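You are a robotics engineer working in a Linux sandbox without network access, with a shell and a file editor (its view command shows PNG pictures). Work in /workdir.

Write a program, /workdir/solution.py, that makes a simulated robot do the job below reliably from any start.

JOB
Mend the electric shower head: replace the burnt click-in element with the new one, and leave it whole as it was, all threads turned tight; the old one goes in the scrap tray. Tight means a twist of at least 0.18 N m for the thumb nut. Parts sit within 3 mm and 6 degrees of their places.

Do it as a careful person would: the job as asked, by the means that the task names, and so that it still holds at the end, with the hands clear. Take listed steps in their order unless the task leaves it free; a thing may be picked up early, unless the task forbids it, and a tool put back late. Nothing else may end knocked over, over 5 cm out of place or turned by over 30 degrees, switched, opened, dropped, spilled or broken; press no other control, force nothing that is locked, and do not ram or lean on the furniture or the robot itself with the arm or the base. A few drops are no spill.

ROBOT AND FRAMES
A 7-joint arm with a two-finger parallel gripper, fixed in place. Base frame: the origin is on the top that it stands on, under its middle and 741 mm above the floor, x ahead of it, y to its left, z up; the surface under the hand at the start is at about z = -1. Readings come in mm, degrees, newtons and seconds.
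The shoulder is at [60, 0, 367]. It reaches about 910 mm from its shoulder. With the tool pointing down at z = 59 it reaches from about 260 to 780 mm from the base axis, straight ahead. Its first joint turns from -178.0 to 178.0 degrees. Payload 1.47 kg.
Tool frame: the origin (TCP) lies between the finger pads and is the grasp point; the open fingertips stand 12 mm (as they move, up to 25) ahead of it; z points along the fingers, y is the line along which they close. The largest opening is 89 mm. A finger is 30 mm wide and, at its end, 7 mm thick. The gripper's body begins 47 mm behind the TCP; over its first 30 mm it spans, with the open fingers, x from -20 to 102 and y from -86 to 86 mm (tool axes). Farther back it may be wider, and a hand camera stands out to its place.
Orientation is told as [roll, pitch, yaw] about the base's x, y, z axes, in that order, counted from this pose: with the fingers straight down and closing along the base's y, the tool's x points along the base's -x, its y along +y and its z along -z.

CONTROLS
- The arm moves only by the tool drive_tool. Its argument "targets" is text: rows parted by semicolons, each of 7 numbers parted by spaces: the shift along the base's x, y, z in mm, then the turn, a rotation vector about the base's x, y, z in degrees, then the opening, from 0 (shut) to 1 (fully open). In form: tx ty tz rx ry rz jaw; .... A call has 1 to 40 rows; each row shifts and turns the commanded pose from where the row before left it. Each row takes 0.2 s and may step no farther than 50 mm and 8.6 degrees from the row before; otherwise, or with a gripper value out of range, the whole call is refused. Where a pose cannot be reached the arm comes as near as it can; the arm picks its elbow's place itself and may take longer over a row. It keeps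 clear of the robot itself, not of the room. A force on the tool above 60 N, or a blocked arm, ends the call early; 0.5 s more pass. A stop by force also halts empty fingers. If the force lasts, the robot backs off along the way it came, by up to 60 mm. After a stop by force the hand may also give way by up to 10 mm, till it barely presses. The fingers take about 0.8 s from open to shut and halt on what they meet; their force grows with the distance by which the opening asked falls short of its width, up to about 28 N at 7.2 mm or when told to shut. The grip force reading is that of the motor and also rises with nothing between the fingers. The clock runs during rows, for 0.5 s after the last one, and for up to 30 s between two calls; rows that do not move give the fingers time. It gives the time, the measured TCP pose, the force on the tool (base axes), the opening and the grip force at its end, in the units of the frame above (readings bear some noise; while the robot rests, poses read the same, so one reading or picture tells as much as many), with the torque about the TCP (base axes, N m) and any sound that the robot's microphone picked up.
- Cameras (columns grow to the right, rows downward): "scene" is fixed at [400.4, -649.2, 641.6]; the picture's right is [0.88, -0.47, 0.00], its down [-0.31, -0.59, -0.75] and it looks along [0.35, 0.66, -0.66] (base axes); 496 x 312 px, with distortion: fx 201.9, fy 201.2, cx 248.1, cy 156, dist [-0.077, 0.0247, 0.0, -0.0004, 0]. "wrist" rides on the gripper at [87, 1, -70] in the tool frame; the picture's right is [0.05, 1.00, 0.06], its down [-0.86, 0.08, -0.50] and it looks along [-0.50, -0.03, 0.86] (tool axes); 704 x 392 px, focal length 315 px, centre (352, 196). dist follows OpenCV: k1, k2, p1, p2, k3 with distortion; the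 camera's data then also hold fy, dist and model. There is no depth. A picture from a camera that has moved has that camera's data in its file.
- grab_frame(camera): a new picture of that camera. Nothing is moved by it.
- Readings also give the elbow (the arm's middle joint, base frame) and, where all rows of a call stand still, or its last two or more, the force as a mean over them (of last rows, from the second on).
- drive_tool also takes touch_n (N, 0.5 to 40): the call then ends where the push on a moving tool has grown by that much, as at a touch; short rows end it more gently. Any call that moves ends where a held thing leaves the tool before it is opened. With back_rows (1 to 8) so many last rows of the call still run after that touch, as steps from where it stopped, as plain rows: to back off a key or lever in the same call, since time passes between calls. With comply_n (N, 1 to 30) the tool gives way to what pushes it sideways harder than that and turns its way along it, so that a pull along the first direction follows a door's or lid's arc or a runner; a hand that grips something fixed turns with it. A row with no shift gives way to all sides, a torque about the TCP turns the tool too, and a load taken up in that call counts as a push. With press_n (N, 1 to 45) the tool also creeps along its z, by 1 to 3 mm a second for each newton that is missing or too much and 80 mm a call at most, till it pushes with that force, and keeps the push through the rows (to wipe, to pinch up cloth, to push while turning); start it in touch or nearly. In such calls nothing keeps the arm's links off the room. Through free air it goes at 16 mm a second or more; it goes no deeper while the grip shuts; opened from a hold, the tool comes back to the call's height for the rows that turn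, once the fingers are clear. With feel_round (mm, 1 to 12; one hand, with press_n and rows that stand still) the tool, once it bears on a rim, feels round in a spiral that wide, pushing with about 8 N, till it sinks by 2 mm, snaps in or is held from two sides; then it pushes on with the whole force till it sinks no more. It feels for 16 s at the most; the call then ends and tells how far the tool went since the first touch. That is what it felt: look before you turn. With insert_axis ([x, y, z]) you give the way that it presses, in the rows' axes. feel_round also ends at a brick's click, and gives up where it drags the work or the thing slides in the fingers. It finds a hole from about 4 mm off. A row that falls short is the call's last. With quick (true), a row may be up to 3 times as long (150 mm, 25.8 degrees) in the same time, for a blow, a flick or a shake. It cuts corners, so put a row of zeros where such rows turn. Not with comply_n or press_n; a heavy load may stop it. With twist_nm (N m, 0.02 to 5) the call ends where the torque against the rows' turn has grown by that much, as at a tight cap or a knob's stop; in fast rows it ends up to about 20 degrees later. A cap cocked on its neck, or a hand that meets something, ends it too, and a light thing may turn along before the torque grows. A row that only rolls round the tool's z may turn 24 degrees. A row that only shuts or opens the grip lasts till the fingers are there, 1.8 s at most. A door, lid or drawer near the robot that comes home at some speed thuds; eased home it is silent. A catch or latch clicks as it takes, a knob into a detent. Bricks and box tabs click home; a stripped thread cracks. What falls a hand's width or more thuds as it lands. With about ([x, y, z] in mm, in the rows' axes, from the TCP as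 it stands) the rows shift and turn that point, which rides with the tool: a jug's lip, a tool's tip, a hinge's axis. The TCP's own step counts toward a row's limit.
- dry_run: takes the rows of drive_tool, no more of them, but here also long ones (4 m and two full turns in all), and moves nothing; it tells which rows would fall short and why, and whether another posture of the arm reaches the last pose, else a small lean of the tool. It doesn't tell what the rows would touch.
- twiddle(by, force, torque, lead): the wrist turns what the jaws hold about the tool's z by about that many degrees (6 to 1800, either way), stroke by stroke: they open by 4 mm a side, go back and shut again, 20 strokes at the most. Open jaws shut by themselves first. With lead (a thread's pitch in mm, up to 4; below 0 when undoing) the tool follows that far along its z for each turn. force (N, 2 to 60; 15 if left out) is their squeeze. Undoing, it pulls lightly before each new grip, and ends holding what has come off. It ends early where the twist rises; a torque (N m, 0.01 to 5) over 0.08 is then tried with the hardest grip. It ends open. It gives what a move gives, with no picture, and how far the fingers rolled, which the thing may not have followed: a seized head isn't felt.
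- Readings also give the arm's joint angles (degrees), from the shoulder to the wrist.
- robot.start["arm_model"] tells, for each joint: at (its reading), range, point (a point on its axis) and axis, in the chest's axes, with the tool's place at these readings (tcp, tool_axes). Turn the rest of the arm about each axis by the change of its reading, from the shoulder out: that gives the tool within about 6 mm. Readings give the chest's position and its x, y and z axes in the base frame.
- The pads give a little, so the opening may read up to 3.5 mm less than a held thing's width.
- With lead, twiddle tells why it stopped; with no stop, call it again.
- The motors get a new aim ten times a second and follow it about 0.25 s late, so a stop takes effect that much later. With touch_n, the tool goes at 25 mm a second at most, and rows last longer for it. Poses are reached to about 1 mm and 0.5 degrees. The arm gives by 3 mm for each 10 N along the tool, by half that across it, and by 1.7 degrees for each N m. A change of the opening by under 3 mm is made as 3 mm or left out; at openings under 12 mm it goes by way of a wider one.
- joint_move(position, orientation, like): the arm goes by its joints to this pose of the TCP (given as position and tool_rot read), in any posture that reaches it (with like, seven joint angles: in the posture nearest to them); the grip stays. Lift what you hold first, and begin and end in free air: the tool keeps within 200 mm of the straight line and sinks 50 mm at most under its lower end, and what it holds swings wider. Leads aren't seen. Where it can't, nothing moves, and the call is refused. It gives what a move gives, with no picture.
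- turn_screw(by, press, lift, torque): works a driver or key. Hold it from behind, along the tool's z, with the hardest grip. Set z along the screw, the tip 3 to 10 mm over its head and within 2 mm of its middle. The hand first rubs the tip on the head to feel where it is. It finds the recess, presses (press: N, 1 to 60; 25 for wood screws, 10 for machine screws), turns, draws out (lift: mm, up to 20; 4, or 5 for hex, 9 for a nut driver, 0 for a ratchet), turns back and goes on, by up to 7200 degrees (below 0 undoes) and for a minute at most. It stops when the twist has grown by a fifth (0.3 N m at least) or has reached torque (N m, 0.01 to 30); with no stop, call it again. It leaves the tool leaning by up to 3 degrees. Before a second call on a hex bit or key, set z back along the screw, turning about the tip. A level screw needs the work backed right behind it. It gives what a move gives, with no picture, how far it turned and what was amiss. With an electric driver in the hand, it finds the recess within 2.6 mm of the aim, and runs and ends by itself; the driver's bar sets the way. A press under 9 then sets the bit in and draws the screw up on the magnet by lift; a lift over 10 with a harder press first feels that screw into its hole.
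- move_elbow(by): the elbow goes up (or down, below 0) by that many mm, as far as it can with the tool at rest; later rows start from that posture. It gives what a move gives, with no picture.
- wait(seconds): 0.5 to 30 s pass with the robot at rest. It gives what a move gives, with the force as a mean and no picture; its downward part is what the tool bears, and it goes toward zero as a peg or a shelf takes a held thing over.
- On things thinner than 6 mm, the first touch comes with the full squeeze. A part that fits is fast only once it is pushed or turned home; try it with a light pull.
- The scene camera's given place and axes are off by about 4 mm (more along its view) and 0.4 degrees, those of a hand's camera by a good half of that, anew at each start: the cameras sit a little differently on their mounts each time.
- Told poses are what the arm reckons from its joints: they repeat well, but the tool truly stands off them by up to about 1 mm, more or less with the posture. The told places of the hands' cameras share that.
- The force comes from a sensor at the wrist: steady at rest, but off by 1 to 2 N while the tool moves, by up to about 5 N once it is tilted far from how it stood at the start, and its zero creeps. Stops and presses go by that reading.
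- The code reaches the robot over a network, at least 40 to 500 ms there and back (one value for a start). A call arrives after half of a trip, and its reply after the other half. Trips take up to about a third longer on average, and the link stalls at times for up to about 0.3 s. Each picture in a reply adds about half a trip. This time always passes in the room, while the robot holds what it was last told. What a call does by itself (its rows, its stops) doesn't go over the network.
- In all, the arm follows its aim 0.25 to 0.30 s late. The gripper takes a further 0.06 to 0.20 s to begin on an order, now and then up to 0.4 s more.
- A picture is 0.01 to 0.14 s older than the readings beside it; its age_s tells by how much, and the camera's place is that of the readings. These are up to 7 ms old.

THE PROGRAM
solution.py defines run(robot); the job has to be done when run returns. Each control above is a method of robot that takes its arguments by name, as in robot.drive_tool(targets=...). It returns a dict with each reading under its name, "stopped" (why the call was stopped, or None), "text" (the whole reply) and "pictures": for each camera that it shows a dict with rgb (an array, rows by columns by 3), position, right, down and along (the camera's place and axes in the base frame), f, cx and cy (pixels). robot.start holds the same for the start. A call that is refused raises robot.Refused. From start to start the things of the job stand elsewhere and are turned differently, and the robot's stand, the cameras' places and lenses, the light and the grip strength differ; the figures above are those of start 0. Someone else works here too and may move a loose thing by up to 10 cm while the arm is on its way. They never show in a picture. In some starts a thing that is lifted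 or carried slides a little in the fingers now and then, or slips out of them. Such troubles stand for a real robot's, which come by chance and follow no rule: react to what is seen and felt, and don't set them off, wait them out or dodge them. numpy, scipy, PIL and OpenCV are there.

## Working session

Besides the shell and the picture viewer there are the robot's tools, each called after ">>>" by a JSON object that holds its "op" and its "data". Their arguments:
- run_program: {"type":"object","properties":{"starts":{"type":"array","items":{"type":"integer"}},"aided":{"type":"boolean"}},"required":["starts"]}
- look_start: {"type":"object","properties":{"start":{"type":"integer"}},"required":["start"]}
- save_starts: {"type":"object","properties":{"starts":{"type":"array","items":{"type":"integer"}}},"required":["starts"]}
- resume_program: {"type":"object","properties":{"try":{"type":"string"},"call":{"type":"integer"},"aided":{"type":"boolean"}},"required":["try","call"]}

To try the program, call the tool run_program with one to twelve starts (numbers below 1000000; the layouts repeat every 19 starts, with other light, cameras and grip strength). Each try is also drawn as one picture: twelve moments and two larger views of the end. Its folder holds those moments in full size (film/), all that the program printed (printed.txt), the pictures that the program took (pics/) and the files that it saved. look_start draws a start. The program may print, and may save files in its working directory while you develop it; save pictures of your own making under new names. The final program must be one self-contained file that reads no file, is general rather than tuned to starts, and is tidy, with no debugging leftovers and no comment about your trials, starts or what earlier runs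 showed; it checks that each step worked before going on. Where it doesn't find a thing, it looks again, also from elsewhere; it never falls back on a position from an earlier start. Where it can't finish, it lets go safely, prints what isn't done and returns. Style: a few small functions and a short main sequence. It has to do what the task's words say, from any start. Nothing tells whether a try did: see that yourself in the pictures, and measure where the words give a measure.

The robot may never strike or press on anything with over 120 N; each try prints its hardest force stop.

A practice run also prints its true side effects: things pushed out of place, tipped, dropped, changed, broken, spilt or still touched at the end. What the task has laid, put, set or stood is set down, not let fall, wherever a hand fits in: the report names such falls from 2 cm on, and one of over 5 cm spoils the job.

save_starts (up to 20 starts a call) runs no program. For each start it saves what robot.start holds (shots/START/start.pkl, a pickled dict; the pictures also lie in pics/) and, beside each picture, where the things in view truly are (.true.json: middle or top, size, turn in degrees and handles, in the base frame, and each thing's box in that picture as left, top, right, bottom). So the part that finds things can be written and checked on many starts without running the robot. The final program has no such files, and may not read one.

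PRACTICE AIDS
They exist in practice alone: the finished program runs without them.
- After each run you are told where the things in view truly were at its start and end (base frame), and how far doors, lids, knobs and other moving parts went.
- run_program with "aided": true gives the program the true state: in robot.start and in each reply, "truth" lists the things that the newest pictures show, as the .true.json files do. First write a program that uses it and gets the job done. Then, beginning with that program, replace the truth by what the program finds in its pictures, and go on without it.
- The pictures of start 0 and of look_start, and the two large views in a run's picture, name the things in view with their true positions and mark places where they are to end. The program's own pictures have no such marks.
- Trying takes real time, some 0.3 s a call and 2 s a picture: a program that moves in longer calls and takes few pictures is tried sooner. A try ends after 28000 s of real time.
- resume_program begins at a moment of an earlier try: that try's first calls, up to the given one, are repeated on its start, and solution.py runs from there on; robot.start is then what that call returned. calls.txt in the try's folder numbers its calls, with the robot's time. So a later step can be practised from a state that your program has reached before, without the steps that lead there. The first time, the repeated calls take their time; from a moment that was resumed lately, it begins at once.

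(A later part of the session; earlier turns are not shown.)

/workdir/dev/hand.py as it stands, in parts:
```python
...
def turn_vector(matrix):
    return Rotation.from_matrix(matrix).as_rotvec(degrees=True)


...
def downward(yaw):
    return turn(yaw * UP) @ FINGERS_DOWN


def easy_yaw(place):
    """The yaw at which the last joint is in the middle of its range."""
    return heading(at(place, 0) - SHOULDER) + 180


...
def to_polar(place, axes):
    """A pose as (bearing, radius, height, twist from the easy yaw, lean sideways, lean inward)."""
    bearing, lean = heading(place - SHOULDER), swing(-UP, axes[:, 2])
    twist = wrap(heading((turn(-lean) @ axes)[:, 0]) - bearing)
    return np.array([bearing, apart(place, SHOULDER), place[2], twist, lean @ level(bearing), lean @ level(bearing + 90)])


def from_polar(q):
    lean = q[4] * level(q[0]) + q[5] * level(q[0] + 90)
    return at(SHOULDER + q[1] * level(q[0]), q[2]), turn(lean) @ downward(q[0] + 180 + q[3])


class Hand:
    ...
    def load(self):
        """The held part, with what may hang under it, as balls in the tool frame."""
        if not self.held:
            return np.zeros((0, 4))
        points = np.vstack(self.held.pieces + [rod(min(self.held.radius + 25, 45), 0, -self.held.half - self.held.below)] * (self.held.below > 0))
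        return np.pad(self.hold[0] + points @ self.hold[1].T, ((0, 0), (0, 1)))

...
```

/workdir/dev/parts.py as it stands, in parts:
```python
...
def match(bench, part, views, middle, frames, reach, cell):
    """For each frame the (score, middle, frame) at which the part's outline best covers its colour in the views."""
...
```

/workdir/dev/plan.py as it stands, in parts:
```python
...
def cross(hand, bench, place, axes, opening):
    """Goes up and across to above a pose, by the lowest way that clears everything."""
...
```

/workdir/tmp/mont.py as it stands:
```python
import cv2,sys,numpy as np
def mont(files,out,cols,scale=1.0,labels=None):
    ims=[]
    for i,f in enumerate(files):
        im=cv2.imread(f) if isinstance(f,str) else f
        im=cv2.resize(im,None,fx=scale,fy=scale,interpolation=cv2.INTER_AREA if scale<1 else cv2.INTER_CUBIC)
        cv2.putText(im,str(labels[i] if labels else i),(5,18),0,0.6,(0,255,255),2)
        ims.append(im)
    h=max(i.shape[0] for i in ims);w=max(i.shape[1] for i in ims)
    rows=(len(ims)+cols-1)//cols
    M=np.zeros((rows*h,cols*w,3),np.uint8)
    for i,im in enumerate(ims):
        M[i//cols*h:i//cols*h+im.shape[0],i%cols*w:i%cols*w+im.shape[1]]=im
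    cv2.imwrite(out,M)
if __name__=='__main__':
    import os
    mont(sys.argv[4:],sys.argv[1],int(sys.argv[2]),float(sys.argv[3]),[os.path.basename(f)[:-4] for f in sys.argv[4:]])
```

>>> {"op": "run_program", "data": {"starts": [0,1,3,5,6,9,11,15,17,12,13,18], "aided": true}}

```text
start 0: the program ran to its end; ended at 428 s after 247 calls; force stops 0; side effects: sh plate is still touched; picture: runs/031_start0/film.png
truly, at the start (base frame, mm): spray plate middle [458.0, 193.0, 113.0], turned 14.0 degrees; new element middle [572.0, -3.0, 12.0], turned -66.0 degrees; thumb nut middle [475.0, 124.0, 108.0], turned 142.0 degrees; thumb nut middle [518.0, 274.0, 108.0], turned 14.0 degrees; thumb nut middle [367.0, 237.0, 108.0], turned -135.0 degrees; scrap tray top [270.0, 131.0, 3.0], turned 17.0 degrees; leaflet middle [485.0, 507.0, 129.0], turned 20.0 degrees; scrap tray middle [270.0, 131.0, 14.0], turned 17.0 degrees
truly, at the end (base frame, mm): heating chamber middle [453.0, 211.0, 68.0], turned 14.0 degrees; strainer disc middle [453.0, 211.0, 98.0], turned 14.0 degrees; flow restrictor middle [453.0, 211.0, 104.0], turned 14.0 degrees; spray plate middle [458.0, 193.0, 191.0], turned 14.0 degrees; new element middle [536.0, -108.0, 25.0], turned -15.0 degrees; thumb nut middle [238.0, 401.0, 10.0], turned -179.0 degrees; thumb nut middle [154.0, 345.0, 10.0], turned 125.0 degrees; scrap tray top [270.0, 131.0, 3.0], turned 17.0 degrees; scrap tray middle [270.0, 131.0, 14.0], turned 17.0 degrees; leaflet middle [485.0, 507.0, 129.0], turned 20.0 degrees

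start 1: the program ran to its end; ended at 316 s after 171 calls; force stops 0; side effects: sh nut1 is still touched; picture: runs/031_start1/film.png
truly, at the start (base frame, mm): spray plate middle [457.0, 274.0, 109.0], turned 14.0 degrees; new element middle [586.0, 232.0, 5.0], turned 19.0 degrees; thumb nut middle [476.0, 202.0, 106.0], turned 97.0 degrees; thumb nut middle [520.0, 359.0, 107.0], turned 83.0 degrees; thumb nut middle [362.0, 319.0, 104.0], turned 14.0 degrees; scrap tray top [290.0, 219.0, -5.0], turned 95.0 degrees; leaflet middle [297.0, 505.0, 119.0], turned 15.0 degrees; scrap tray middle [290.0, 219.0, 5.0], turned 95.0 degrees
truly, at the end (base frame, mm): spray plate middle [457.0, 274.0, 109.0], turned 14.0 degrees; new element middle [389.0, -65.0, 18.0], turned -15.0 degrees; thumb nut middle [87.0, 335.0, 2.0], turned 163.0 degrees; thumb nut middle [313.0, -93.0, 346.0], turned 43.0 degrees; thumb nut middle [362.0, 319.0, 104.0], turned 14.0 degrees; scrap tray top [290.0, 219.0, -5.0], turned 95.0 degrees

start 3: the program ran to its end; ended at 399 s after 217 calls; force stops 0; side effects: sh plate is still touched; picture: runs/031_start3/film.png
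truly, at the start (base frame, mm): spray plate middle [199.0, -395.0, 111.0], turned -87.0 degrees; new element middle [181.0, -527.0, 5.0], turned 147.0 degrees; thumb nut middle [124.0, -399.0, 105.0], turned -87.0 degrees; thumb nut middle [272.0, -473.0, 105.0], turned -87.0 degrees; thumb nut middle [262.0, -308.0, 107.0], turned -65.0 degrees; scrap tray top [206.0, -120.0, -5.0], turned -79.0 degrees; leaflet middle [493.0, -436.0, 131.0], turned -99.0 degrees; scrap tray middle [206.0, -120.0, 5.0], turned -79.0 degrees
truly, at the end (base frame, mm): heating chamber middle [220.0, -394.0, 63.0], turned -87.0 degrees; strainer disc middle [220.0, -394.0, 95.0], turned -87.0 degrees; spray plate middle [200.0, -395.0, 193.0], turned -87.0 degrees; new element middle [-78.0, -272.0, 18.0], turned -164.0 degrees; thumb nut middle [357.0, -95.0, 2.0], turned -15.0 degrees; thumb nut middle [441.0, -145.0, 2.0], turned 46.0 degrees; thumb nut middle [352.0, 5.0, 2.0], turned -130.0 degrees; leaflet middle [493.0, -436.0, 131.0], turned -99.0 degrees; scrap tray middle [206.0, -120.0, 5.0], turned -79.0 degrees

start 5: the program ran to its end; ended at 488 s after 227 calls; force stops 0; side effects: sh plate is still touched; picture: runs/031_start5/film.png
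truly, at the start (base frame, mm): spray plate middle [518.0, -40.0, 104.0], turned -11.0 degrees; new element middle [660.0, -51.0, 4.0], turned 66.0 degrees; thumb nut middle [504.0, -109.0, 100.0], turned -17.0 degrees; thumb nut middle [606.0, 8.0, 99.0], turned -11.0 degrees; thumb nut middle [454.0, 37.0, 100.0], turned -127.0 degrees; scrap tray top [308.0, 33.0, -5.0], turned 27.0 degrees; leaflet middle [531.0, 269.0, 115.0], turned -7.0 degrees
truly, at the end (base frame, mm): heating chamber middle [521.0, -21.0, 60.0], turned -11.0 degrees; strainer disc middle [521.0, -21.0, 89.0], turned -11.0 degrees; spray plate middle [517.0, -40.0, 183.0], turned -11.0 degrees; new element middle [292.0, -263.0, 16.0], turned -45.0 degrees; thumb nut middle [280.0, 174.0, 2.0], turned -7.0 degrees; thumb nut middle [339.0, -334.0, 2.0], turned 169.0 degrees; scrap tray top [308.0, 33.0, -5.0], turned 27.0 degrees; scrap tray middle [308.0, 33.0, 6.0], turned 27.0 degrees; leaflet middle [531.0, 269.0, 115.0], turned -7.0 degrees

start 6: the program ran to its end; ended at 303 s after 162 calls; force stops 0; side effects: sh nut1 is still touched; picture: runs/031_start6/film.png
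truly, at the start (base frame, mm): spray plate middle [469.0, -106.0, 114.0], turned -30.0 degrees; new element middle [621.0, -231.0, 10.0], turned -15.0 degrees; thumb nut middle [432.0, -170.0, 110.0], turned 30.0 degrees; thumb nut middle [574.0, -88.0, 110.0], turned -48.0 degrees; thumb nut middle [432.0, -7.0, 109.0], turned -30.0 degrees; scrap tray top [352.0, 72.0, 0.0], turned -130.0 degrees
truly, at the end (base frame, mm): spray plate middle [469.0, -106.0, 114.0], turned -30.0 degrees; new element middle [173.0, -270.0, 23.0], turned -74.0 degrees; thumb nut middle [267.0, 204.0, 7.0], turned -152.0 degrees; thumb nut middle [356.0, 248.0, 341.0], turned -156.0 degrees; thumb nut middle [432.0, -7.0, 109.0], turned -30.0 degrees; scrap tray top [352.0, 72.0, 0.0], turned -130.0 degrees; scrap tray middle [352.0, 72.0, 11.0], turned -130.0 degrees; leaflet middle [631.0, 134.0, 133.0], turned -31.0 degrees

start 9: the program ran to its end; ended at 513 s after 252 calls; force stops 0; side effects: sh plate is still touched; picture: runs/031_start9/film.png
truly, at the start (base frame, mm): spray plate middle [523.0, 69.0, 110.0], turned -12.0 degrees; new element middle [706.0, 186.0, 11.0], turned 133.0 degrees; thumb nut middle [509.0, 1.0, 106.0], turned 26.0 degrees; thumb nut middle [610.0, 116.0, 106.0], turned -63.0 degrees; thumb nut middle [460.0, 146.0, 105.0], turned -12.0 degrees; scrap tray top [345.0, 117.0, 2.0], turned -2.0 degrees; scrap tray middle [345.0, 117.0, 13.0], turned -2.0 degrees
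truly, at the end (base frame, mm): heating chamber middle [527.0, 88.0, 66.0], turned -12.0 degrees; strainer disc middle [527.0, 88.0, 95.0], turned -12.0 degrees; spray plate middle [524.0, 69.0, 187.0], turned -11.0 degrees; new element middle [329.0, -178.0, 23.0], turned -60.0 degrees; thumb nut middle [250.0, -197.0, 8.0], turned 143.0 degrees; thumb nut middle [212.0, 325.0, 8.0], turned 29.0 degrees; scrap tray top [345.0, 117.0, 2.0], turned -2.0 degrees; scrap tray middle [345.0, 117.0, 13.0], turned -2.0 degrees; leaflet middle [570.0, 385.0, 139.0], turned -9.0 degrees

start 11: the program ran to its end; ended at 357 s after 197 calls; force stops 0; side effects: sh plate is still touched; picture: runs/031_start11/film.png
truly, at the start (base frame, mm): spray plate middle [433.0, 69.0, 111.0], turned -15.0 degrees; new element middle [468.0, -40.0, 11.0], turned 148.0 degrees; thumb nut middle [415.0, 1.0, 106.0], turned -15.0 degrees; thumb nut middle [523.0, 111.0, 106.0], turned -15.0 degrees; thumb nut middle [374.0, 150.0, 107.0], turned -153.0 degrees; scrap tray top [202.0, 208.0, 2.0], turned -1.0 degrees
truly, at the end (base frame, mm): heating chamber middle [438.0, 87.0, 66.0], turned -15.0 degrees; strainer disc middle [438.0, 87.0, 96.0], turned -15.0 degrees; spray plate middle [433.0, 68.0, 188.0], turned -15.0 degrees; new element middle [402.0, -245.0, 23.0], turned -22.0 degrees; thumb nut middle [608.0, -272.0, 9.0], turned -43.0 degrees; thumb nut middle [340.0, 269.0, 9.0], turned -14.0 degrees; scrap tray top [202.0, 208.0, 2.0], turned -1.0 degrees; scrap tray middle [202.0, 208.0, 13.0], turned -1.0 degrees; leaflet middle [436.0, 424.0, 140.0], turned -18.0 degrees

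start 15: the program ran to its end; ended at 217 s after 117 calls; force stops 0; side effects: none; picture: runs/031_start15/film.png
truly, at the start (base frame, mm): spray plate middle [507.0, 92.0, 112.0], turned 4.0 degrees; new element middle [701.0, 287.0, 6.0], turned 51.0 degrees; thumb nut middle [512.0, 16.0, 107.0], turned 4.0 degrees; thumb nut middle [585.0, 168.0, 107.0], turned 4.0 degrees; thumb nut middle [418.0, 155.0, 108.0], turned 79.0 degrees; scrap tray top [338.0, 56.0, -4.0], turned 160.0 degrees; leaflet middle [405.0, 414.0, 124.0], turned 6.0 degrees; scrap tray middle [338.0, 56.0, 6.0], turned 160.0 degrees
truly, at the end (base frame, mm): spray plate middle [507.0, 92.0, 112.0], turned 4.0 degrees; new element middle [296.0, 212.0, 19.0], turned 30.0 degrees; thumb nut middle [512.0, 16.0, 107.0], turned 4.0 degrees; thumb nut middle [585.0, 168.0, 107.0], turned 4.0 degrees; thumb nut middle [418.0, 155.0, 108.0], turned 79.0 degrees; scrap tray top [338.0, 56.0, -4.0], turned 160.0 degrees; leaflet middle [405.0, 414.0, 124.0], turned 6.0 degrees; scrap tray middle [338.0, 56.0, 6.0], turned 160.0 degrees

start 17: the program ran to its end; ended at 456 s after 238 calls; force stops 0; side effects: sh plate is still touched; picture: runs/031_start17/film.png
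truly, at the start (base frame, mm): spray plate middle [541.0, 178.0, 113.0], turned 0.0 degrees; new element middle [682.0, 186.0, 13.0], turned 75.0 degrees; thumb nut middle [541.0, 107.0, 110.0], turned -123.0 degrees; thumb nut middle [619.0, 242.0, 109.0], turned -26.0 degrees; thumb nut middle [463.0, 242.0, 109.0], turned 36.0 degrees; scrap tray top [333.0, 238.0, 4.0], turned -11.0 degrees
truly, at the end (base frame, mm): heating chamber middle [541.0, 197.0, 68.0], turned 0.0 degrees; strainer disc middle [541.0, 197.0, 98.0], turned 0.0 degrees; flow restrictor middle [541.0, 197.0, 104.0], turned 0.0 degrees; spray plate middle [541.0, 178.0, 192.0], turned 0.0 degrees; new element middle [352.0, -74.0, 25.0], turned -15.0 degrees; thumb nut middle [406.0, -137.0, 10.0], turned 178.0 degrees; thumb nut middle [296.0, -138.0, 10.0], turned -159.0 degrees; thumb nut middle [197.0, 344.0, 10.0], turned -50.0 degrees; scrap tray top [333.0, 238.0, 4.0], turned -11.0 degrees; leaflet middle [591.0, 467.0, 142.0], turned 5.0 degrees; scrap tray middle [333.0, 238.0, 15.0], turned -11.0 degrees

start 12: the program ran to its end; ended at 407 s after 209 calls; force stops 0; side effects: sh plate is still touched; picture: runs/031_start12/film.png
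truly, at the start (base frame, mm): spray plate middle [402.0, 224.0, 104.0], turned 5.0 degrees; new element middle [357.0, 94.0, 4.0], turned -169.0 degrees; thumb nut middle [408.0, 153.0, 100.0], turned -168.0 degrees; thumb nut middle [474.0, 294.0, 99.0], turned 5.0 degrees; thumb nut middle [319.0, 280.0, 100.0], turned 131.0 degrees; scrap tray top [199.0, 218.0, -5.0], turned -176.0 degrees; leaflet middle [370.0, 584.0, 122.0], turned 4.0 degrees; scrap tray middle [199.0, 218.0, 5.0], turned -176.0 degrees
truly, at the end (base frame, mm): heating chamber middle [400.0, 243.0, 59.0], turned 5.0 degrees; strainer disc middle [400.0, 243.0, 89.0], turned 5.0 degrees; spray plate middle [402.0, 223.0, 182.0], turned 5.0 degrees; new element middle [208.0, 372.0, 16.0], turned 31.0 degrees; thumb nut middle [541.0, 411.0, 1.0], turned 80.0 degrees; thumb nut middle [456.0, -94.0, 1.0], turned -175.0 degrees; scrap tray top [199.0, 218.0, -5.0], turned -176.0 degrees; scrap tray middle [199.0, 218.0, 5.0], turned -176.0 degrees; leaflet middle [370.0, 584.0, 122.0], turned 4.0 degrees

start 13: the program ran to its end; ended at 436 s after 211 calls; force stops 0; side effects: sh plate is still touched; picture: runs/031_start13/film.png
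truly, at the start (base frame, mm): spray plate middle [515.0, 354.0, 113.0], turned 13.0 degrees; new element middle [770.0, 415.0, 10.0], turned 57.0 degrees; thumb nut middle [532.0, 284.0, 108.0], turned 129.0 degrees; thumb nut middle [577.0, 437.0, 109.0], turned 127.0 degrees; thumb nut middle [421.0, 400.0, 108.0], turned 13.0 degrees; scrap tray top [321.0, 287.0, 1.0], turned 111.0 degrees; leaflet middle [338.0, 623.0, 133.0], turned 10.0 degrees; scrap tray middle [321.0, 287.0, 11.0], turned 111.0 degrees
truly, at the end (base frame, mm): spray plate middle [514.0, 355.0, 193.0], turned 13.0 degrees; new element middle [290.0, 430.0, 23.0], turned -177.0 degrees; thumb nut middle [128.0, 334.0, 7.0], turned 48.0 degrees; thumb nut middle [97.0, 446.0, 7.0], turned 73.0 degrees; scrap tray top [321.0, 287.0, 1.0], turned 111.0 degrees; scrap tray middle [321.0, 287.0, 11.0], turned 111.0 degrees; leaflet middle [338.0, 623.0, 133.0], turned 10.0 degrees

start 18: the program ran to its end; ended at 414 s after 231 calls; force stops 0; side effects: sh plate is still touched; picture: runs/031_start18/film.png
truly, at the start (base frame, mm): spray plate middle [476.0, 121.0, 114.0], turned 10.0 degrees; new element middle [572.0, 244.0, 10.0], turned -178.0 degrees; thumb nut middle [488.0, 48.0, 111.0], turned 94.0 degrees; thumb nut middle [544.0, 200.0, 109.0], turned -179.0 degrees; thumb nut middle [385.0, 173.0, 109.0], turned -101.0 degrees; scrap tray top [267.0, 200.0, 1.0], turned 30.0 degrees; leaflet middle [416.0, 474.0, 138.0], turned 11.0 degrees; scrap tray middle [267.0, 200.0, 11.0], turned 30.0 degrees
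truly, at the end (base frame, mm): heating chamber middle [472.0, 141.0, 67.0], turned 10.0 degrees; strainer disc middle [472.0, 141.0, 98.0], turned 10.0 degrees; flow restrictor middle [472.0, 141.0, 105.0], turned 10.0 degrees; spray plate middle [476.0, 121.0, 196.0], turned 10.0 degrees; new element middle [343.0, -170.0, 23.0], turned -35.0 degrees; thumb nut middle [688.0, 156.0, 7.0], turned -67.0 degrees; scrap tray top [267.0, 200.0, 1.0], turned 30.0 degrees; scrap tray middle [267.0, 200.0, 11.0], turned 30.0 degrees; leaflet middle [416.0, 474.0, 138.0], turned 11.0 degrees
```

```bash
cd /workdir && for d in runs/031_*; do echo $d $(tail -1 $d/log.txt | cut -c1-200); done; tail -12 runs/031_start0/log.txt | cut -c1-200; grep -B12 Traceback runs/031_start1/log.txt | cut -c1-260;  grep -B12 Traceback runs/031_start15/log.txt | cut -c1-260
```

```text
runs/031_start0 TypeError: can't multiply sequence by non-int of type 'numpy.bool'
runs/031_start1 Refused: it found no way there; nothing moved
runs/031_start11 TypeError: can't multiply sequence by non-int of type 'numpy.bool'
runs/031_start12 TypeError: can't multiply sequence by non-int of type 'numpy.bool'
runs/031_start13 TypeError: can't multiply sequence by non-int of type 'numpy.bool'
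runs/031_start15 <run_path>.Trouble: the new element was not found
runs/031_start17 TypeError: can't multiply sequence by non-int of type 'numpy.bool'
runs/031_start18 TypeError: can't multiply sequence by non-int of type 'numpy.bool'
runs/031_start3 TypeError: can't multiply sequence by non-int of type 'numpy.bool'
runs/031_start5 TypeError: can't multiply sequence by non-int of type 'numpy.bool'
runs/031_start6 Refused: it found no way there; nothing moved
runs/031_start9 TypeError: can't multiply sequence by non-int of type 'numpy.bool'
    cross(hand, bench, place, axes, opening)
    ~~~~~^^^^^^^^^^^^^^^^^^^^^^^^^^^^^^^^^^^
  File "solution.py", line 876, in cross
    if all(min(room_at(bench, *pose, widest, hand.held, hand.load())) > 14 for pose in path):
       ~~~^^^^^^^^^^^^^^^^^^^^^^^^^^^^^^^^^^^^^^^^^^^^^^^^^^^^^^^^^^^^^^^^^^^^^^^^^^^^^^^^^^
  File "solution.py", line 876, in <genexpr>
    if all(min(room_at(bench, *pose, widest, hand.held, hand.load())) > 14 for pose in path):
                                                        ~~~~~~~~~^^
  File "solution.py", line 185, in load
    points = np.vstack(self.held.pieces + [rod(min(self.held.radius + 25, 45), 0, -self.held.half - self.held.below)] * (self.held.below > 0))
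                                          ~~~~~~~~~~~~~~~~~~~~~~~~~~~~~~~~~~~~~~~~~~~~~~~~~~~~~~~~~~~~~~~~~~~~~~~~~~~~^~~~~~~~~~~~~~~~~~~~~~~
TypeError: can't multiply sequence by non-int of type 'numpy.bool'
  m t 294.7 n 1  p 519.8 358.8 129.8 d -0.2 -0.0 -2.5 tw 120 ln 0 F 1.3 2.6 -6.5 Tz 0.0 w 25.7 j -10 59 62 96 -58 63 -87  
  m t 297.0 n 2  p 520.2 358.9 129.8 d 0.2 0.1 0.0 tw 120 ln 0 F -0.3 -0.4 0.1 Tz -0.01 w 37.0 j -10 59 62 96 -58 63 -87  
  m t 300.0 n 11  p 519.8 358.8 130.6 d -0.2 -0.0 0.8 tw -120 ln 0 F 0.0 0.1 0.4 Tz 0.0 w 37.0 j 17 39 24 100 -21 46 134  
  m t 300.8 n 1  p 519.7 358.9 130.2 d -0.3 0.1 0.1 tw -120 ln 0 F -0.3 -0.1 0.1 Tz -0.01 w 37.0 j 17 39 24 100 -21 46 133  
  m t 304.3 n 11  p 519.8 359.0 131.5 d -0.1 0.2 0.7 tw 120 ln 0 F 0.0 0.1 0.3 Tz -0.01 w 26.4 j -10 59 62 96 -58 63 -87  
  m t 305.1 n 1  p 519.8 358.8 134.4 d -0.1 -0.0 0.4 tw 120 ln 0 F 0.0 0.0 0.1 Tz 0.0 w 26.4 j -10 59 63 96 -58 63 -87  
  m t 306.6 n 4 touch=5 p 519.6 358.4 141.9 d -0.3 -0.4 0.9 tw 120 ln 0 F -0.1 0.0 0.0 Tz -0.01 w 26.4 j -10 58 63 96 -57 64 -87  
drop cost thumb nut 0.59
  m t 307.5 n 1  p 520.4 358.6 173.4 d 0.5 -0.2 0.9 tw 120 ln 0 F 0.1 -0.3 -0.1 Tz -0.01 w 26.4 j -11 55 65 96 -54 66 -88  
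  m t 312.1 n 20  p 313.0 -93.6 173.5 d 0.0 -0.4 1.0 tw 14 ln 1 F 0.0 -0.1 0.1 Tz 0.0 w 26.4 j -152 35 124 165 -43 46 17  
  m t 313.4 n 0 elbow=1 p 313.1 -93.9 173.4 d 0.1 -0.6 0.7 tw 14 ln 0 F 0.2 -0.2 0.1 Tz -0.01 w 26.4 j -172 26 147 167 -24 38 2 out of reach, approached as far as the arm can: row 1 chest position: [-0.1, 0.1, 366.9] chest axes: [[1.0, 0.0, 0.0], [0.0, 1.0,  
  m t 315.5 n 7  p 312.7 -93.0 361.3 d -0.3 0.3 1.3 tw 14 ln 0 F -0.2 -0.3 0.0 Tz -0.01 w 26.4 j -150 54 144 145 -28 85 17  
Traceback (most recent call last):
  File "solution.py", line 889, in travel
    raise Stuck("the arm is wound up")
<run_path>.Stuck: the arm is wound up

During handling of the above exception, another exception occurred:

Traceback (most recent call last):
SEEN 38 new element 0.48 [297.07 213.36  19.33] up from last 1.2 err [1.07 1.36 0.33] yaw 30.0 tilt 0
  m t 199.1 n 1  p 272.8 182.4 70.0 d -0.4 -0.1 0.3 tw -1 ln 10 F 0.5 0.1 0.2 Tz -0.01 w 88.8 j 57 11 -22 172 -22 -13 17  
SEEN 39 new element 0.71 [296.82 212.11  19.33] up from last 0.1 err [0.82 0.11 0.33] yaw 30.0 tilt 0
  m t 201.8 n 2  p 273.5 182.9 118.6 d 0.4 0.4 0.9 tw -0 ln 10 F 0.2 0.2 -0.3 Tz -0.02 w 88.8 j 58 -8 -27 174 -31 4 22  
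  m t 206.2 n 18  p 810.8 38.2 319.3 d 0.3 0.4 0.7 tw 0 ln 38 F -0.2 0.6 -0.1 Tz -0.11 w 88.8 j 26 38 -29 86 36 24 -23  
wide new element 0.0 [830.07 154.28   6.19]
  m t 211.0 n 12  p 387.6 -70.2 341.2 d -0.5 -0.1 0.6 tw 0 ln 11 F 0.0 -0.4 -0.3 Tz 0.0 w 88.8 j 38 -25 -44 130 -15 80 15  
  m t 212.3 n 0 elbow=1 p 388.0 -69.9 341.5 d 0.0 0.3 0.8 tw 0 ln 11 F 0.1 0.0 0.0 Tz 0.02 w 88.8 j 34 -23 -40 130 -13 80 13 out of reach, approached as far as the arm can: row 1 chest position: [0.0, 0.1, 367.1] chest axes: [[1.0, 0.0, 0.0], [0.0, 1.0, 0 
wide new element 0.78 [268.6  242.39   6.19]
  m t 216.9 n 11  p 266.7 244.0 116.1 d -0.7 0.1 -0.3 tw -0 ln 10 F -0.2 0.0 -0.1 Tz -0.02 w 88.8 j 65 -1 -16 168 -5 4 4  
SEEN 42 new element 0.29 [281.6  222.14   6.19] pin -175 from last 18.3 err [-14.4   10.14 -12.81] yaw 30.0 tilt 0
Traceback (most recent call last):
```

```bash
cd /workdir && sed -n '/STEP unscrew/,/Traceback/p' runs/031_start1/log.txt | sed -E 's/ d [-0-9. ]+tw/ tw/; s/out of reach.*/OOR/' | cut -c1-140 | head -125
```

```text
STEP unscrew 118.9
  m t 122.5 n 11  p 475.7 201.1 150.4 tw -120 ln 0 F 0.1 0.6 0.2 Tz -0.01 w 41.9 j 25 15 1 130 0 35 120  
  m t 124.1 n 5 touch=4 p 475.6 200.8 125.2 tw -120 ln 0 F 0.5 0.2 0.3 Tz 0.0 w 41.9 j 25 19 1 130 0 31 120  
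  m t 125.4 n 1  p 475.6 200.7 125.0 tw -120 ln 0 F 1.0 0.2 0.1 Tz -0.01 w 26.1 j 25 19 1 130 0 31 120  
  m t 128.2 n 11  p 474.7 202.3 125.8 tw 120 ln 0 F 0.1 3.5 -0.4 Tz -0.02 w 26.1 j -19 26 44 129 -32 36 -98  
  m t 129.5 n 2  p 475.9 200.7 125.5 tw 120 ln 0 F 0.3 0.0 -0.1 Tz -0.01 w 37.3 j -19 26 44 129 -31 35 -98  
  m t 132.3 n 11  p 475.3 200.4 126.0 tw -120 ln 0 F 0.1 0.4 0.2 Tz 0.0 w 37.3 j 27 19 -1 131 1 31 120  
  m t 133.2 n 1  p 475.8 200.6 125.8 tw -120 ln 0 F 0.2 0.0 -0.2 Tz -0.01 w 37.3 j 27 19 -1 131 1 31 119  
  m t 136.4 n 11  p 474.6 202.1 126.7 tw 120 ln 0 F -0.3 5.1 -1.2 Tz 0.01 w 25.7 j -19 26 44 129 -31 36 -98  
  m t 137.9 n 2  p 475.8 200.3 127.5 tw 120 ln 0 F 0.5 -0.1 -0.1 Tz -0.01 w 37.0 j -19 26 44 129 -31 36 -98  
  m t 140.8 n 11  p 475.8 200.9 126.8 tw -120 ln 0 F 0.5 0.0 0.0 Tz -0.01 w 37.0 j 26 19 -1 131 1 31 120  
  m t 141.7 n 1  p 475.7 200.9 126.9 tw -120 ln 0 F 0.1 0.1 0.1 Tz 0.0 w 37.0 j 26 19 -1 131 1 31 120  
  m t 144.9 n 11  p 474.9 202.1 127.7 tw 120 ln 0 F -0.7 3.1 -0.7 Tz -0.02 w 26.4 j -19 26 44 129 -32 35 -98  
  m t 146.4 n 2  p 475.5 201.0 128.2 tw 120 ln 0 F 0.0 0.2 0.2 Tz -0.01 w 37.6 j -19 26 44 129 -31 36 -98  
  m t 149.2 n 11  p 475.5 201.0 128.3 tw -120 ln 0 F 0.2 0.2 0.1 Tz 0.0 w 37.6 j 26 18 0 131 0 31 120  
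  m t 150.1 n 1  p 475.5 201.1 128.2 tw -120 ln 0 F 0.3 0.3 0.1 Tz -0.01 w 37.6 j 26 18 0 131 0 31 120  
  m t 153.3 n 11  p 475.1 202.1 128.6 tw 120 ln 0 F 0.9 4.6 -0.8 Tz -0.02 w 25.7 j -18 26 44 129 -31 36 -98  
  m t 154.2 n 1  p 475.1 202.2 128.6 tw 120 ln 0 F 3.6 4.8 -7.4 Tz -0.03 w 25.7 j -18 26 44 129 -31 36 -98  
  m t 155.6 n 2  p 475.6 200.9 129.6 tw 120 ln 0 F 0.3 0.1 0.4 Tz -0.01 w 37.0 j -19 26 44 129 -30 36 -98  
  m t 158.6 n 11  p 475.1 201.0 129.7 tw -120 ln 0 F 0.3 0.2 0.3 Tz 0.0 w 37.0 j 26 18 0 131 0 31 120  
  m t 159.4 n 1  p 475.6 200.4 128.8 tw -120 ln 0 F 0.1 0.2 0.1 Tz -0.01 w 37.0 j 26 18 0 131 0 31 120  
  m t 162.7 n 11  p 474.9 202.0 129.3 tw 120 ln 0 F 2.6 3.8 -0.4 Tz 0.0 w 25.7 j -17 25 42 129 -29 36 -99  
  m t 163.5 n 1  p 474.9 202.0 129.4 tw 120 ln 0 F 6.4 6.3 -8.2 Tz 0.01 w 25.7 j -17 25 42 129 -29 36 -99  
  m t 164.8 n 2  p 475.2 200.7 130.3 tw 120 ln 0 F 0.3 0.2 0.0 Tz -0.01 w 37.0 j -17 25 42 129 -29 36 -99  
  m t 167.6 n 11  p 475.9 200.2 130.4 tw -120 ln 0 F 0.4 0.0 0.1 Tz -0.01 w 37.0 j 25 18 1 131 0 31 120  
  m t 168.4 n 1  p 475.7 200.6 129.5 tw -120 ln 0 F 0.3 0.0 0.1 Tz 0.0 w 37.0 j 25 18 1 131 0 31 120  
  m t 171.7 n 11  p 474.8 202.1 130.5 tw 120 ln 0 F 0.1 2.8 0.1 Tz -0.01 w 26.4 j -18 25 44 129 -30 36 -99  
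  m t 172.5 n 1  p 474.8 202.0 130.5 tw 120 ln 0 F 4.5 5.9 -10.4 Tz -0.02 w 26.4 j -18 25 44 129 -30 36 -99  
  m t 173.8 n 2  p 475.6 200.7 131.2 tw 120 ln 0 F 0.3 0.4 0.1 Tz -0.01 w 37.6 j -19 25 44 129 -30 36 -99  
  m t 176.9 n 11  p 475.1 200.7 131.6 tw -120 ln 0 F 0.1 0.2 -0.1 Tz 0.0 w 37.6 j 26 18 0 131 0 32 120  
  m t 177.8 n 1  p 475.0 200.9 130.1 tw -120 ln 0 F -0.2 0.1 -0.3 Tz 0.0 w 37.6 j 26 18 0 131 0 31 120  
  m t 181.1 n 11  p 474.8 202.5 130.9 tw 120 ln 0 F 1.7 2.3 -1.0 Tz -0.02 w 25.7 j -18 25 43 129 -29 36 -99  
  m t 181.9 n 1  p 474.7 202.5 131.0 tw 120 ln 0 F 5.7 4.5 -9.2 Tz -0.01 w 25.7 j -18 25 43 129 -29 36 -99  
  m t 183.4 n 2  p 475.0 200.9 132.8 tw 120 ln 0 F 0.1 0.1 -0.1 Tz 0.0 w 37.0 j -18 25 43 129 -29 36 -99  
  m t 186.2 n 11  p 474.9 201.3 132.4 tw -120 ln 0 F 0.3 0.3 -0.2 Tz 0.0 w 37.0 j 24 18 2 131 -1 32 121  
  m t 187.1 n 1  p 475.2 200.8 131.2 tw -120 ln 0 F 0.5 -0.1 -0.1 Tz 0.0 w 37.0 j 24 18 2 131 -1 31 121  
  m t 190.3 n 11  p 474.7 202.3 131.9 tw 120 ln 0 F 1.6 3.7 -1.1 Tz -0.02 w 25.7 j -19 25 44 129 -30 36 -99  
  m t 191.2 n 1  p 474.7 202.2 131.9 tw 120 ln 0 F 4.9 5.1 -9.2 Tz 0.02 w 25.7 j -19 25 44 129 -30 36 -99  
  m t 192.6 n 2  p 475.7 201.2 133.2 tw 120 ln 0 F -0.1 -0.1 0.1 Tz 0.0 w 37.0 j -19 25 44 129 -29 36 -99  
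  m t 195.5 n 11  p 475.5 200.6 133.1 tw -120 ln 0 F 0.2 0.1 0.0 Tz 0.0 w 37.0 j 26 18 0 130 0 32 120  
  m t 196.3 n 1  p 475.3 200.4 131.7 tw -120 ln 0 F 0.2 0.3 0.1 Tz 0.0 w 37.0 j 25 18 0 131 0 32 120  
  m t 199.6 n 11  p 474.6 201.9 133.0 tw 120 ln 0 F -0.6 2.0 0.1 Tz 0.0 w 26.4 j -19 25 44 129 -30 36 -99  
  m t 200.4 n 1  p 475.4 200.6 137.1 tw 120 ln 0 F -0.2 0.2 0.1 Tz -0.01 w 26.4 j -20 24 45 129 -29 36 -99  
  m t 201.9 n 4 touch=5 p 475.6 200.8 144.2 tw 120 ln 0 F 0.1 -0.1 0.0 Tz 0.0 w 26.4 j -21 23 46 129 -28 37 -100  
drop cost thumb nut 1.76
  m t 202.8 n 1  p 475.2 200.7 173.1 tw 120 ln 0 F 0.1 0.0 0.0 Tz 0.0 w 26.4 j -24 19 50 129 -22 40 -104  
  m t 206.0 n 13  p 85.4 333.9 173.7 tw 121 ln 0 F 0.1 0.2 0.0 Tz 0.0 w 26.4 j -37 17 120 155 -25 36 -103  
  m t 208.1 n 7  p 85.2 333.4 360.3 tw 121 ln 0 F 0.2 0.1 0.0 Tz -0.01 w 26.4 j -45 38 140 136 -24 76 -99  
  m t 211.7 n 0 JUMP=1 p 573.7 78.9 360.5 tw -0 ln 0 F 0.0 0.0 -0.1 Tz 0.0 w 26.4 j 8 8 1 101 0 70 0  
  m t 217.2 n 24  p 85.6 334.0 74.7 tw 121 ln 0 F 0.3 0.3 -0.3 Tz 0.0 w 26.4 j 47 16 31 154 -34 14 -96  
  m t 218.1 n 1  p 86.3 334.0 38.7 tw 121 ln 0 F 0.5 0.1 -0.3 Tz 0.0 w 26.4 j 58 24 17 151 -48 9 -85  
  m t 221.1 n 16 touch=1.5 p 85.9 333.6 23.2 tw 121 ln 0 F -0.3 0.2 0.5 Tz 0.0 w 26.4 j 64 27 11 150 -51 6 -82 TOUCH 12 
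set down thumb nut -0.56
  m t 222.4 n 1  p 86.0 333.6 23.1 tw 121 ln 0 F 0.1 -0.1 0.1 Tz 0.0 w 42.2 j 64 27 11 150 -51 6 -82  
  m t 223.6 n 3  p 85.9 333.7 68.0 tw 121 ln 0 F -0.1 0.2 -0.1 Tz 0.0 w 42.2 j 50 17 28 154 -37 13 -94  
SHOT 25 parked thumb nut true-thought [0.83 1.18 0.38] yaw 163.0 tilt 0
STEP unscrew 223.6
  m t 225.5 n 5  p 85.4 334.2 260.5 tw 121 ln 0 F 0.0 0.4 0.3 Tz 0.0 w 42.2 j 45 -28 40 149 22 55 -139  
  m t 233.2 n 35  p 520.3 359.4 260.7 tw -120 ln 0 F 0.0 0.0 -0.3 Tz 0.0 w 42.2 j 17 27 25 94 -12 61 128  
  m t 234.4 n 3  p 520.4 359.6 151.6 tw -120 ln 0 F 0.2 0.2 0.0 Tz -0.01 w 42.2 j 18 37 23 99 -18 48 131  
  m t 236.3 n 6 touch=4 p 520.6 359.0 125.6 tw -120 ln 0 F 0.0 0.1 0.1 Tz 0.0 w 42.2 j 19 39 22 100 -19 45 132  
  m t 237.6 n 1  p 519.6 358.6 125.7 tw -120 ln 0 F -2.3 -0.6 0.9 Tz 0.01 w 25.7 j 19 39 22 100 -19 45 132  
  m t 240.4 n 11  p 519.7 358.9 126.2 tw 120 ln 0 F -4.5 0.9 0.0 Tz -0.01 w 25.7 j -9 58 61 97 -58 61 -87  
  m t 241.7 n 2  p 520.3 358.4 126.8 tw 120 ln 0 F 0.1 0.0 -0.1 Tz -0.01 w 37.0 j -9 58 60 97 -57 61 -87  
  m t 244.5 n 11  p 520.6 358.7 126.4 tw -120 ln 0 F 0.0 0.3 -0.2 Tz -0.01 w 37.0 j 19 39 22 100 -20 45 133  
  m t 245.3 n 1  p 520.4 358.8 126.4 tw -120 ln 0 F -0.3 -0.1 -0.3 Tz 0.0 w 37.0 j 19 39 22 100 -20 45 132  
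  m t 248.6 n 11  p 519.6 358.9 127.0 tw 120 ln 0 F -5.1 -0.4 0.2 Tz -0.03 w 26.4 j -9 59 61 96 -58 62 -88  
  m t 249.8 n 2  p 520.2 358.5 127.4 tw 120 ln 0 F -0.2 0.1 0.2 Tz 0.0 w 37.6 j -9 58 61 96 -57 62 -87  
  m t 252.7 n 11  p 520.4 358.7 127.8 tw -120 ln 0 F 0.1 -0.2 0.3 Tz -0.01 w 37.6 j 18 39 22 100 -20 45 133  
  m t 253.6 n 1  p 520.0 358.7 127.4 tw -120 ln 0 F -0.1 0.0 -0.2 Tz 0.0 w 37.6 j 18 39 23 100 -20 45 133  
  m t 256.8 n 11  p 519.6 358.9 128.1 tw 120 ln 0 F -2.0 1.4 -0.3 Tz -0.01 w 25.7 j -9 59 61 96 -58 63 -87  
  m t 258.1 n 2  p 520.3 358.8 128.5 tw 120 ln 0 F -0.1 -0.1 0.0 Tz 0.0 w 37.0 j -9 58 61 96 -58 62 -87  
  m t 261.1 n 11  p 520.8 358.5 129.2 tw -120 ln 0 F 0.0 0.2 -0.1 Tz 0.0 w 37.0 j 19 39 22 100 -19 45 132  
  m t 261.9 n 1  p 519.8 358.9 127.6 tw -120 ln 0 F -0.2 -0.1 0.2 Tz 0.0 w 37.0 j 19 39 22 100 -19 45 132  
  m t 265.1 n 11  p 519.5 358.7 128.4 tw 120 ln 0 F -1.5 1.1 -0.1 Tz 0.02 w 26.1 j -9 58 61 97 -58 62 -87  
  m t 266.1 n 1  p 519.5 358.7 128.4 tw 120 ln 0 F -0.1 0.9 -2.7 Tz 0.01 w 26.1 j -9 58 61 97 -58 62 -87  
  m t 267.3 n 2  p 520.7 358.9 129.6 tw 120 ln 0 F 0.0 -0.2 -0.1 Tz 0.0 w 37.0 j -9 58 61 96 -58 62 -87  
  m t 270.2 n 11  p 520.0 358.4 129.6 tw -120 ln 0 F 0.0 0.0 0.4 Tz 0.0 w 37.0 j 18 39 22 100 -19 45 132  
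  m t 271.0 n 1  p 520.2 358.8 129.7 tw -120 ln 0 F -0.3 0.0 -0.1 Tz 0.0 w 37.0 j 18 39 23 100 -19 46 132  
  m t 274.3 n 11  p 519.6 358.8 130.4 tw 120 ln 0 F -1.3 -0.2 0.0 Tz -0.01 w 26.4 j -9 58 61 96 -57 62 -87  
  m t 275.1 n 1  p 519.6 358.7 130.5 tw 120 ln 0 F 0.6 1.5 -5.0 Tz 0.01 w 26.4 j -9 58 61 96 -57 62 -87  
  m t 276.8 n 2  p 519.6 358.8 130.5 tw 120 ln 0 F 0.0 -0.1 0.0 Tz 0.0 w 37.6 j -9 58 61 96 -57 62 -87  
  m t 279.7 n 11  p 519.6 359.0 130.1 tw -120 ln 0 F -0.9 0.1 0.2 Tz -0.01 w 37.6 j 17 39 24 100 -21 46 134  
  m t 280.6 n 1  p 519.9 359.0 128.3 tw -120 ln 0 F 0.1 0.0 0.2 Tz 0.0 w 37.6 j 17 39 24 100 -21 46 133  
  m t 283.9 n 11  p 519.6 358.8 129.0 tw 120 ln 0 F -0.6 0.3 0.1 Tz -0.01 w 25.7 j -9 59 62 96 -58 63 -87  
  m t 284.7 n 1  p 519.6 358.8 129.0 tw 120 ln 0 F 1.0 1.5 -4.7 Tz 0.02 w 25.7 j -9 59 62 96 -58 63 -87  
  m t 286.1 n 2  p 519.7 358.8 129.0 tw 120 ln 0 F 0.0 0.1 0.1 Tz -0.01 w 36.3 j -9 59 62 96 -58 63 -87  
  m t 289.0 n 11  p 520.0 359.0 129.0 tw -120 ln 0 F -0.3 0.0 0.0 Tz -0.01 w 36.3 j 18 39 23 100 -20 46 133  
  m t 289.8 n 1  p 520.0 359.0 129.0 tw -120 ln 0 F 0.1 -0.1 -0.2 Tz -0.01 w 36.3 j 18 39 23 100 -20 46 133  
  m t 293.9 n 11  p 519.8 358.8 129.8 tw 120 ln 0 F 0.1 1.2 -2.5 Tz 0.02 w 25.7 j -10 59 62 96 -58 63 -87  
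  m t 294.7 n 1  p 519.8 358.8 129.8 tw 120 ln 0 F 1.3 2.6 -6.5 Tz 0.0 w 25.7 j -10 59 62 96 -58 63 -87  
  m t 297.0 n 2  p 520.2 358.9 129.8 tw 120 ln 0 F -0.3 -0.4 0.1 Tz -0.01 w 37.0 j -10 59 62 96 -58 63 -87  
  m t 300.0 n 11  p 519.8 358.8 130.6 tw -120 ln 0 F 0.0 0.1 0.4 Tz 0.0 w 37.0 j 17 39 24 100 -21 46 134  
  m t 300.8 n 1  p 519.7 358.9 130.2 tw -120 ln 0 F -0.3 -0.1 0.1 Tz -0.01 w 37.0 j 17 39 24 100 -21 46 133  
  m t 304.3 n 11  p 519.8 359.0 131.5 tw 120 ln 0 F 0.0 0.1 0.3 Tz -0.01 w 26.4 j -10 59 62 96 -58 63 -87  
  m t 305.1 n 1  p 519.8 358.8 134.4 tw 120 ln 0 F 0.0 0.0 0.1 Tz 0.0 w 26.4 j -10 59 63 96 -58 63 -87  
  m t 306.6 n 4 touch=5 p 519.6 358.4 141.9 tw 120 ln 0 F -0.1 0.0 0.0 Tz -0.01 w 26.4 j -10 58 63 96 -57 64 -87  
drop cost thumb nut 0.59
  m t 307.5 n 1  p 520.4 358.6 173.4 tw 120 ln 0 F 0.1 -0.3 -0.1 Tz -0.01 w 26.4 j -11 55 65 96 -54 66 -88  
  m t 312.1 n 20  p 313.0 -93.6 173.5 tw 14 ln 1 F 0.0 -0.1 0.1 Tz 0.0 w 26.4 j -152 35 124 165 -43 46 17  
  m t 313.4 n 0 elbow=1 p 313.1 -93.9 173.4 tw 14 ln 0 F 0.2 -0.2 0.1 Tz -0.01 w 26.4 j -172 26 147 167 -24 38 2 OOR
  m t 315.5 n 7  p 312.7 -93.0 361.3 tw 14 ln 0 F -0.2 -0.3 0.0 Tz -0.01 w 26.4 j -150 54 144 145 -28 85 17  
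Traceback (most recent call last):
```

```bash
cd /workdir && python - <<'EOF'
import pickle,pprint
s=pickle.load(open('shots/1/start.pkl','rb'))
pprint.pprint(s['arm_model'],width=170,compact=True)
EOF
```

```text
{'at': [47.8, -15.4, 7.33, 128.89, 2.13, 66.41, -125.93],
 'axis': [[0.0, 0.0, 1.0], [-0.7408, 0.6717, 0.0], [-0.1783, -0.1967, 0.9641], [-0.8174, 0.5751, -0.0339], [0.5383, 0.7415, -0.4004], [-0.8092, 0.5875, 0.0002],
          [-0.0003, -0.0001, -1.0]],
 'point': [[60.0, 0.0, 0.0], [60.0, 0.0, 0.0], [7.8, -57.6, 282.5], [36.5, -15.9, 296.3], [236.8, 264.8, 230.2], [236.8, 264.8, 230.2], [281.4, 326.3, 133.2]],
 'range': [[-175.0, 175.0], [-116.0, 118.0], [-175.0, 175.0], [-3.0, 181.0], [-175.0, 175.0], [-95.0, 178.0], [-175.0, 175.0]],
 'slides': [False, False, False, False, False, False, False],
 'tcp': [281.4, 326.3, -16.6],
 'tool_axes': [[-1.0, 0.0009, 0.0003], [0.0009, 1.0, -0.0001], [-0.0003, -0.0001, -1.0]]}
```

```bash
cd /workdir && cat > tmp/kin.py <<'EOF'
exec(open('/workdir/tmp/c.py').read())
import re
M=pickle.load(open('/workdir/shots/1/start.pkl','rb'))['arm_model']; CH=np.array([0,0,367.])
AX=np.array(M['axis']);AX/=np.linalg.norm(AX,axis=1)[:,None];PT=np.array(M['point'])+CH;AT=np.array(M['at'])
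def rot(a,t):
    t=np.radians(t);K=np.array([[0,-a[2],a[1]],[a[2],0,-a[0]],[-a[1],a[0],0]]);return np.eye(3)+np.sin(t)*K+(1-np.cos(t))*K@K
def fk(q,jac=False):
    R=np.eye(3);t=np.zeros(3);A=[];P=[]
    for i in range(7):
        A.append(R@AX[i]);P.append(R@PT[i]+t)
        Ri=rot(AX[i],q[i]-AT[i]); t=t+R@(PT[i]-Ri@PT[i]); R=R@Ri
    p=R@(np.array(M['tcp'])+CH)+t; Rt=R@np.array(M['tool_axes']).T
    if jac:
        A=np.array(A);P=np.array(P)
        return p,Rt,np.vstack([np.cross(A,p-P).T/1000,A.T]),P
    return p,Rt
def moves(f):
    o=[]
    for l in open(f):
        m=re.match(r'  m t \S+ n (\d+) (\S*) p (\S+) (\S+) (\S+) .* tw (\S+) ln (\S+) .* j((?: -?\d+){7})',l)
        if m: o.append(dict(n=int(m[1]),opt=m[2],p=np.array([float(m[i]) for i in (3,4,5)]),tw=float(m[6]),ln=float(m[7]),q=np.array(m[8].split(),float)))
    return o
def follow(q,poses,W=np.ones(7),k=0,q0=None,it=2):
    q=np.array(q,float)
    for p1,R1 in poses:
        for i in range(it):
            p,R,J,P=fk(q,True); e=np.r_[(p1-p)/1000,np.radians(turn_vector(R1@R.T))]
            Jp=(W[:,None]*J.T)@np.linalg.inv(J@(W[:,None]*J.T)+1e-6*np.eye(6))
            q+=np.degrees(Jp@e)
            if i==0 and q0 is not None: q+=(np.eye(7)-Jp@J)@(k*(q0-q))
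    return q
EOF
cat > tmp/t15.py <<'EOF'
exec(open('/workdir/tmp/kin.py').read())
D=[]
for f in glob.glob('/workdir/runs/031_*/log.txt'):
    m=moves(f)
    for a,b in zip(m,m[1:]):
        if a['ln']<2 and b['ln']<2 and b['n']>4 and b['opt']=='' and np.linalg.norm(a['p']-b['p'])>60: D.append((a,b))
print(len(D))
def path(a,b):
    pa=to_polar(a['p'],downward(easy_yaw(a['p'])+a['tw']));pb=to_polar(b['p'],downward(easy_yaw(b['p'])+b['tw']))
    return [from_polar(x) for x in np.linspace(pa,pb,2*b['n']+1)[1:]]
for a,b in D[:25]:
    q=follow(a['q'],path(a,b))
    print(a['q'].astype(int),b['q'].astype(int),(q-b['q']).round().astype(int),a['tw'],b['tw'],b['n'])
EOF
python tmp/t15.py
```

```text
117
[ -1   9   0 126   0  46 -12] [ 13   9  10 126  -2  45  13] [0 0 0 0 0 0 1] 12.0 -12.0 5
[  5  17   6 127  -3  36   2] [  4   1   6 115   0  64   0] [0 0 1 0 0 0 0] -0.0 0.0 5
[-59  22  59 131 -29  41 -99] [-41  34  17  99 -12  49  15] [-1  0  1  0 -2  0  1] 120.0 -7.0 19
[-41  34  17  99 -13  48  15] [  3  30  10 105  -7  45 125] [ 1  0 -1  0  1  0 -1] -7.0 -120.0 10
[-35  46  56 102 -45  58 -92] [-86 -28  47 166  34  39 -48] [ 0  0  0  0 -1  0  0] 120.0 24.0 19
[-71 -21  30 168  19  32 -38] [-38  17  57 136 -25  37 139] [-1  0  1  1  0  0 -1] 25.0 -120.0 13
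[-63  48  90 132 -56  64 -80] [-48  23 111 148 -30  45  26] [ 0 -1  1  0  0  0  0] 120.0 -3.0 10
[-63  15 127 149 -17  41  16] [-68  30 141 133 -20  73  21] [ 0  1 -1  0  0  0  0] -3.0 -3.0 6
[-18   8   0 101   0  70   0] [ 26  -7  39 151   8  34  -3] [-1  0  2  0  0  1  0] 0.0 -3.0 20
[ 23 -15  42 148  15  45  -8] [ -6  10  17 124  -4  47   3] [-1  0  2  1  0 -1  0] -3.0 -0.0 12
[ 30   3  -7 134   1  43 -14] [ 42   2   6 135   0  43  12] [ 1  1 -1 -1  0  0  0] 13.0 -12.0 5
[ 32   9   3 140  -1  31   1] [ 31  -9   4 127   0  62   0] [ 1  0 -1  0  1  0  0] -0.0 -0.0 5
[-68  29  89 144 -43  44 -88] [ 14  48  38  83 -32  60  25] [-1  0  0  0  0  0  0] 120.0 -7.0 14
[ 14  48  36  83 -31  59  24] [ 17  22  20 119 -11  40 128] [ 1  0 -2  0  1  1 -1] -7.0 -120.0 15
[-24  43  66 116 -49  56 -87] [-28  11 108 150 -19  34  36] [ 0  0  1  0  1  0 -1] 120.0 -22.0 12
[-28  11 108 150 -19  34  36] [-42  34 134 132 -25  75  45] [ 0  0  1  0  0  0 -1] -22.0 -22.0 7
[  4   9  24 106  -4  66   1] [ 56  27  18 146 -42  12  54] [-1  0  1  0 -3  0  2] 2.0 -22.0 15
[ 53  -1  29 151   2  30  20] [ 35   2  12 147  -1  30 120] [ 1  0 -1  0  0  1  1] -22.0 -120.0 16
[   3   -1   44  147    1   34 -120] [-22   4   9 141  -1  35   4] [-2  0  2  0  0  0  1] 120.0 -4.0 23
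[-26   9  12 142  -4  29   7] [  0   8  35 139  -8  34   6] [-1  0  1  0 -1  1  0] -4.0 0.0 9
[  1  10  34 139 -10  33   7] [  0   0  36 137   0  43   0] [0 0 0 0 0 0 0] 0.0 0.0 8
[  1   6 -14 130   2  45 -13] [ 14   6  -3 130   0  44  13] [ 0  0 -1  0  1  0  0] 12.0 -13.0 5
[  -8   10    1  130   -1   40 -104] [ 18  13 -16 126   5  41 100] [ 0  0 -1  0  1  0  0] 105.0 -104.0 24
[  3  16  -5 130   2  34  -1] [  3  -2  -5 119   0  63   0] [ 0  0 -1  0  0  0  0] -0.0 -0.0 5
[ -31   12   17  131   -6   38 -116] [  1 -26  44 165  30  38  20] [ 0  1 -1  0 -1  0  1] 120.0 -41.0 13
```

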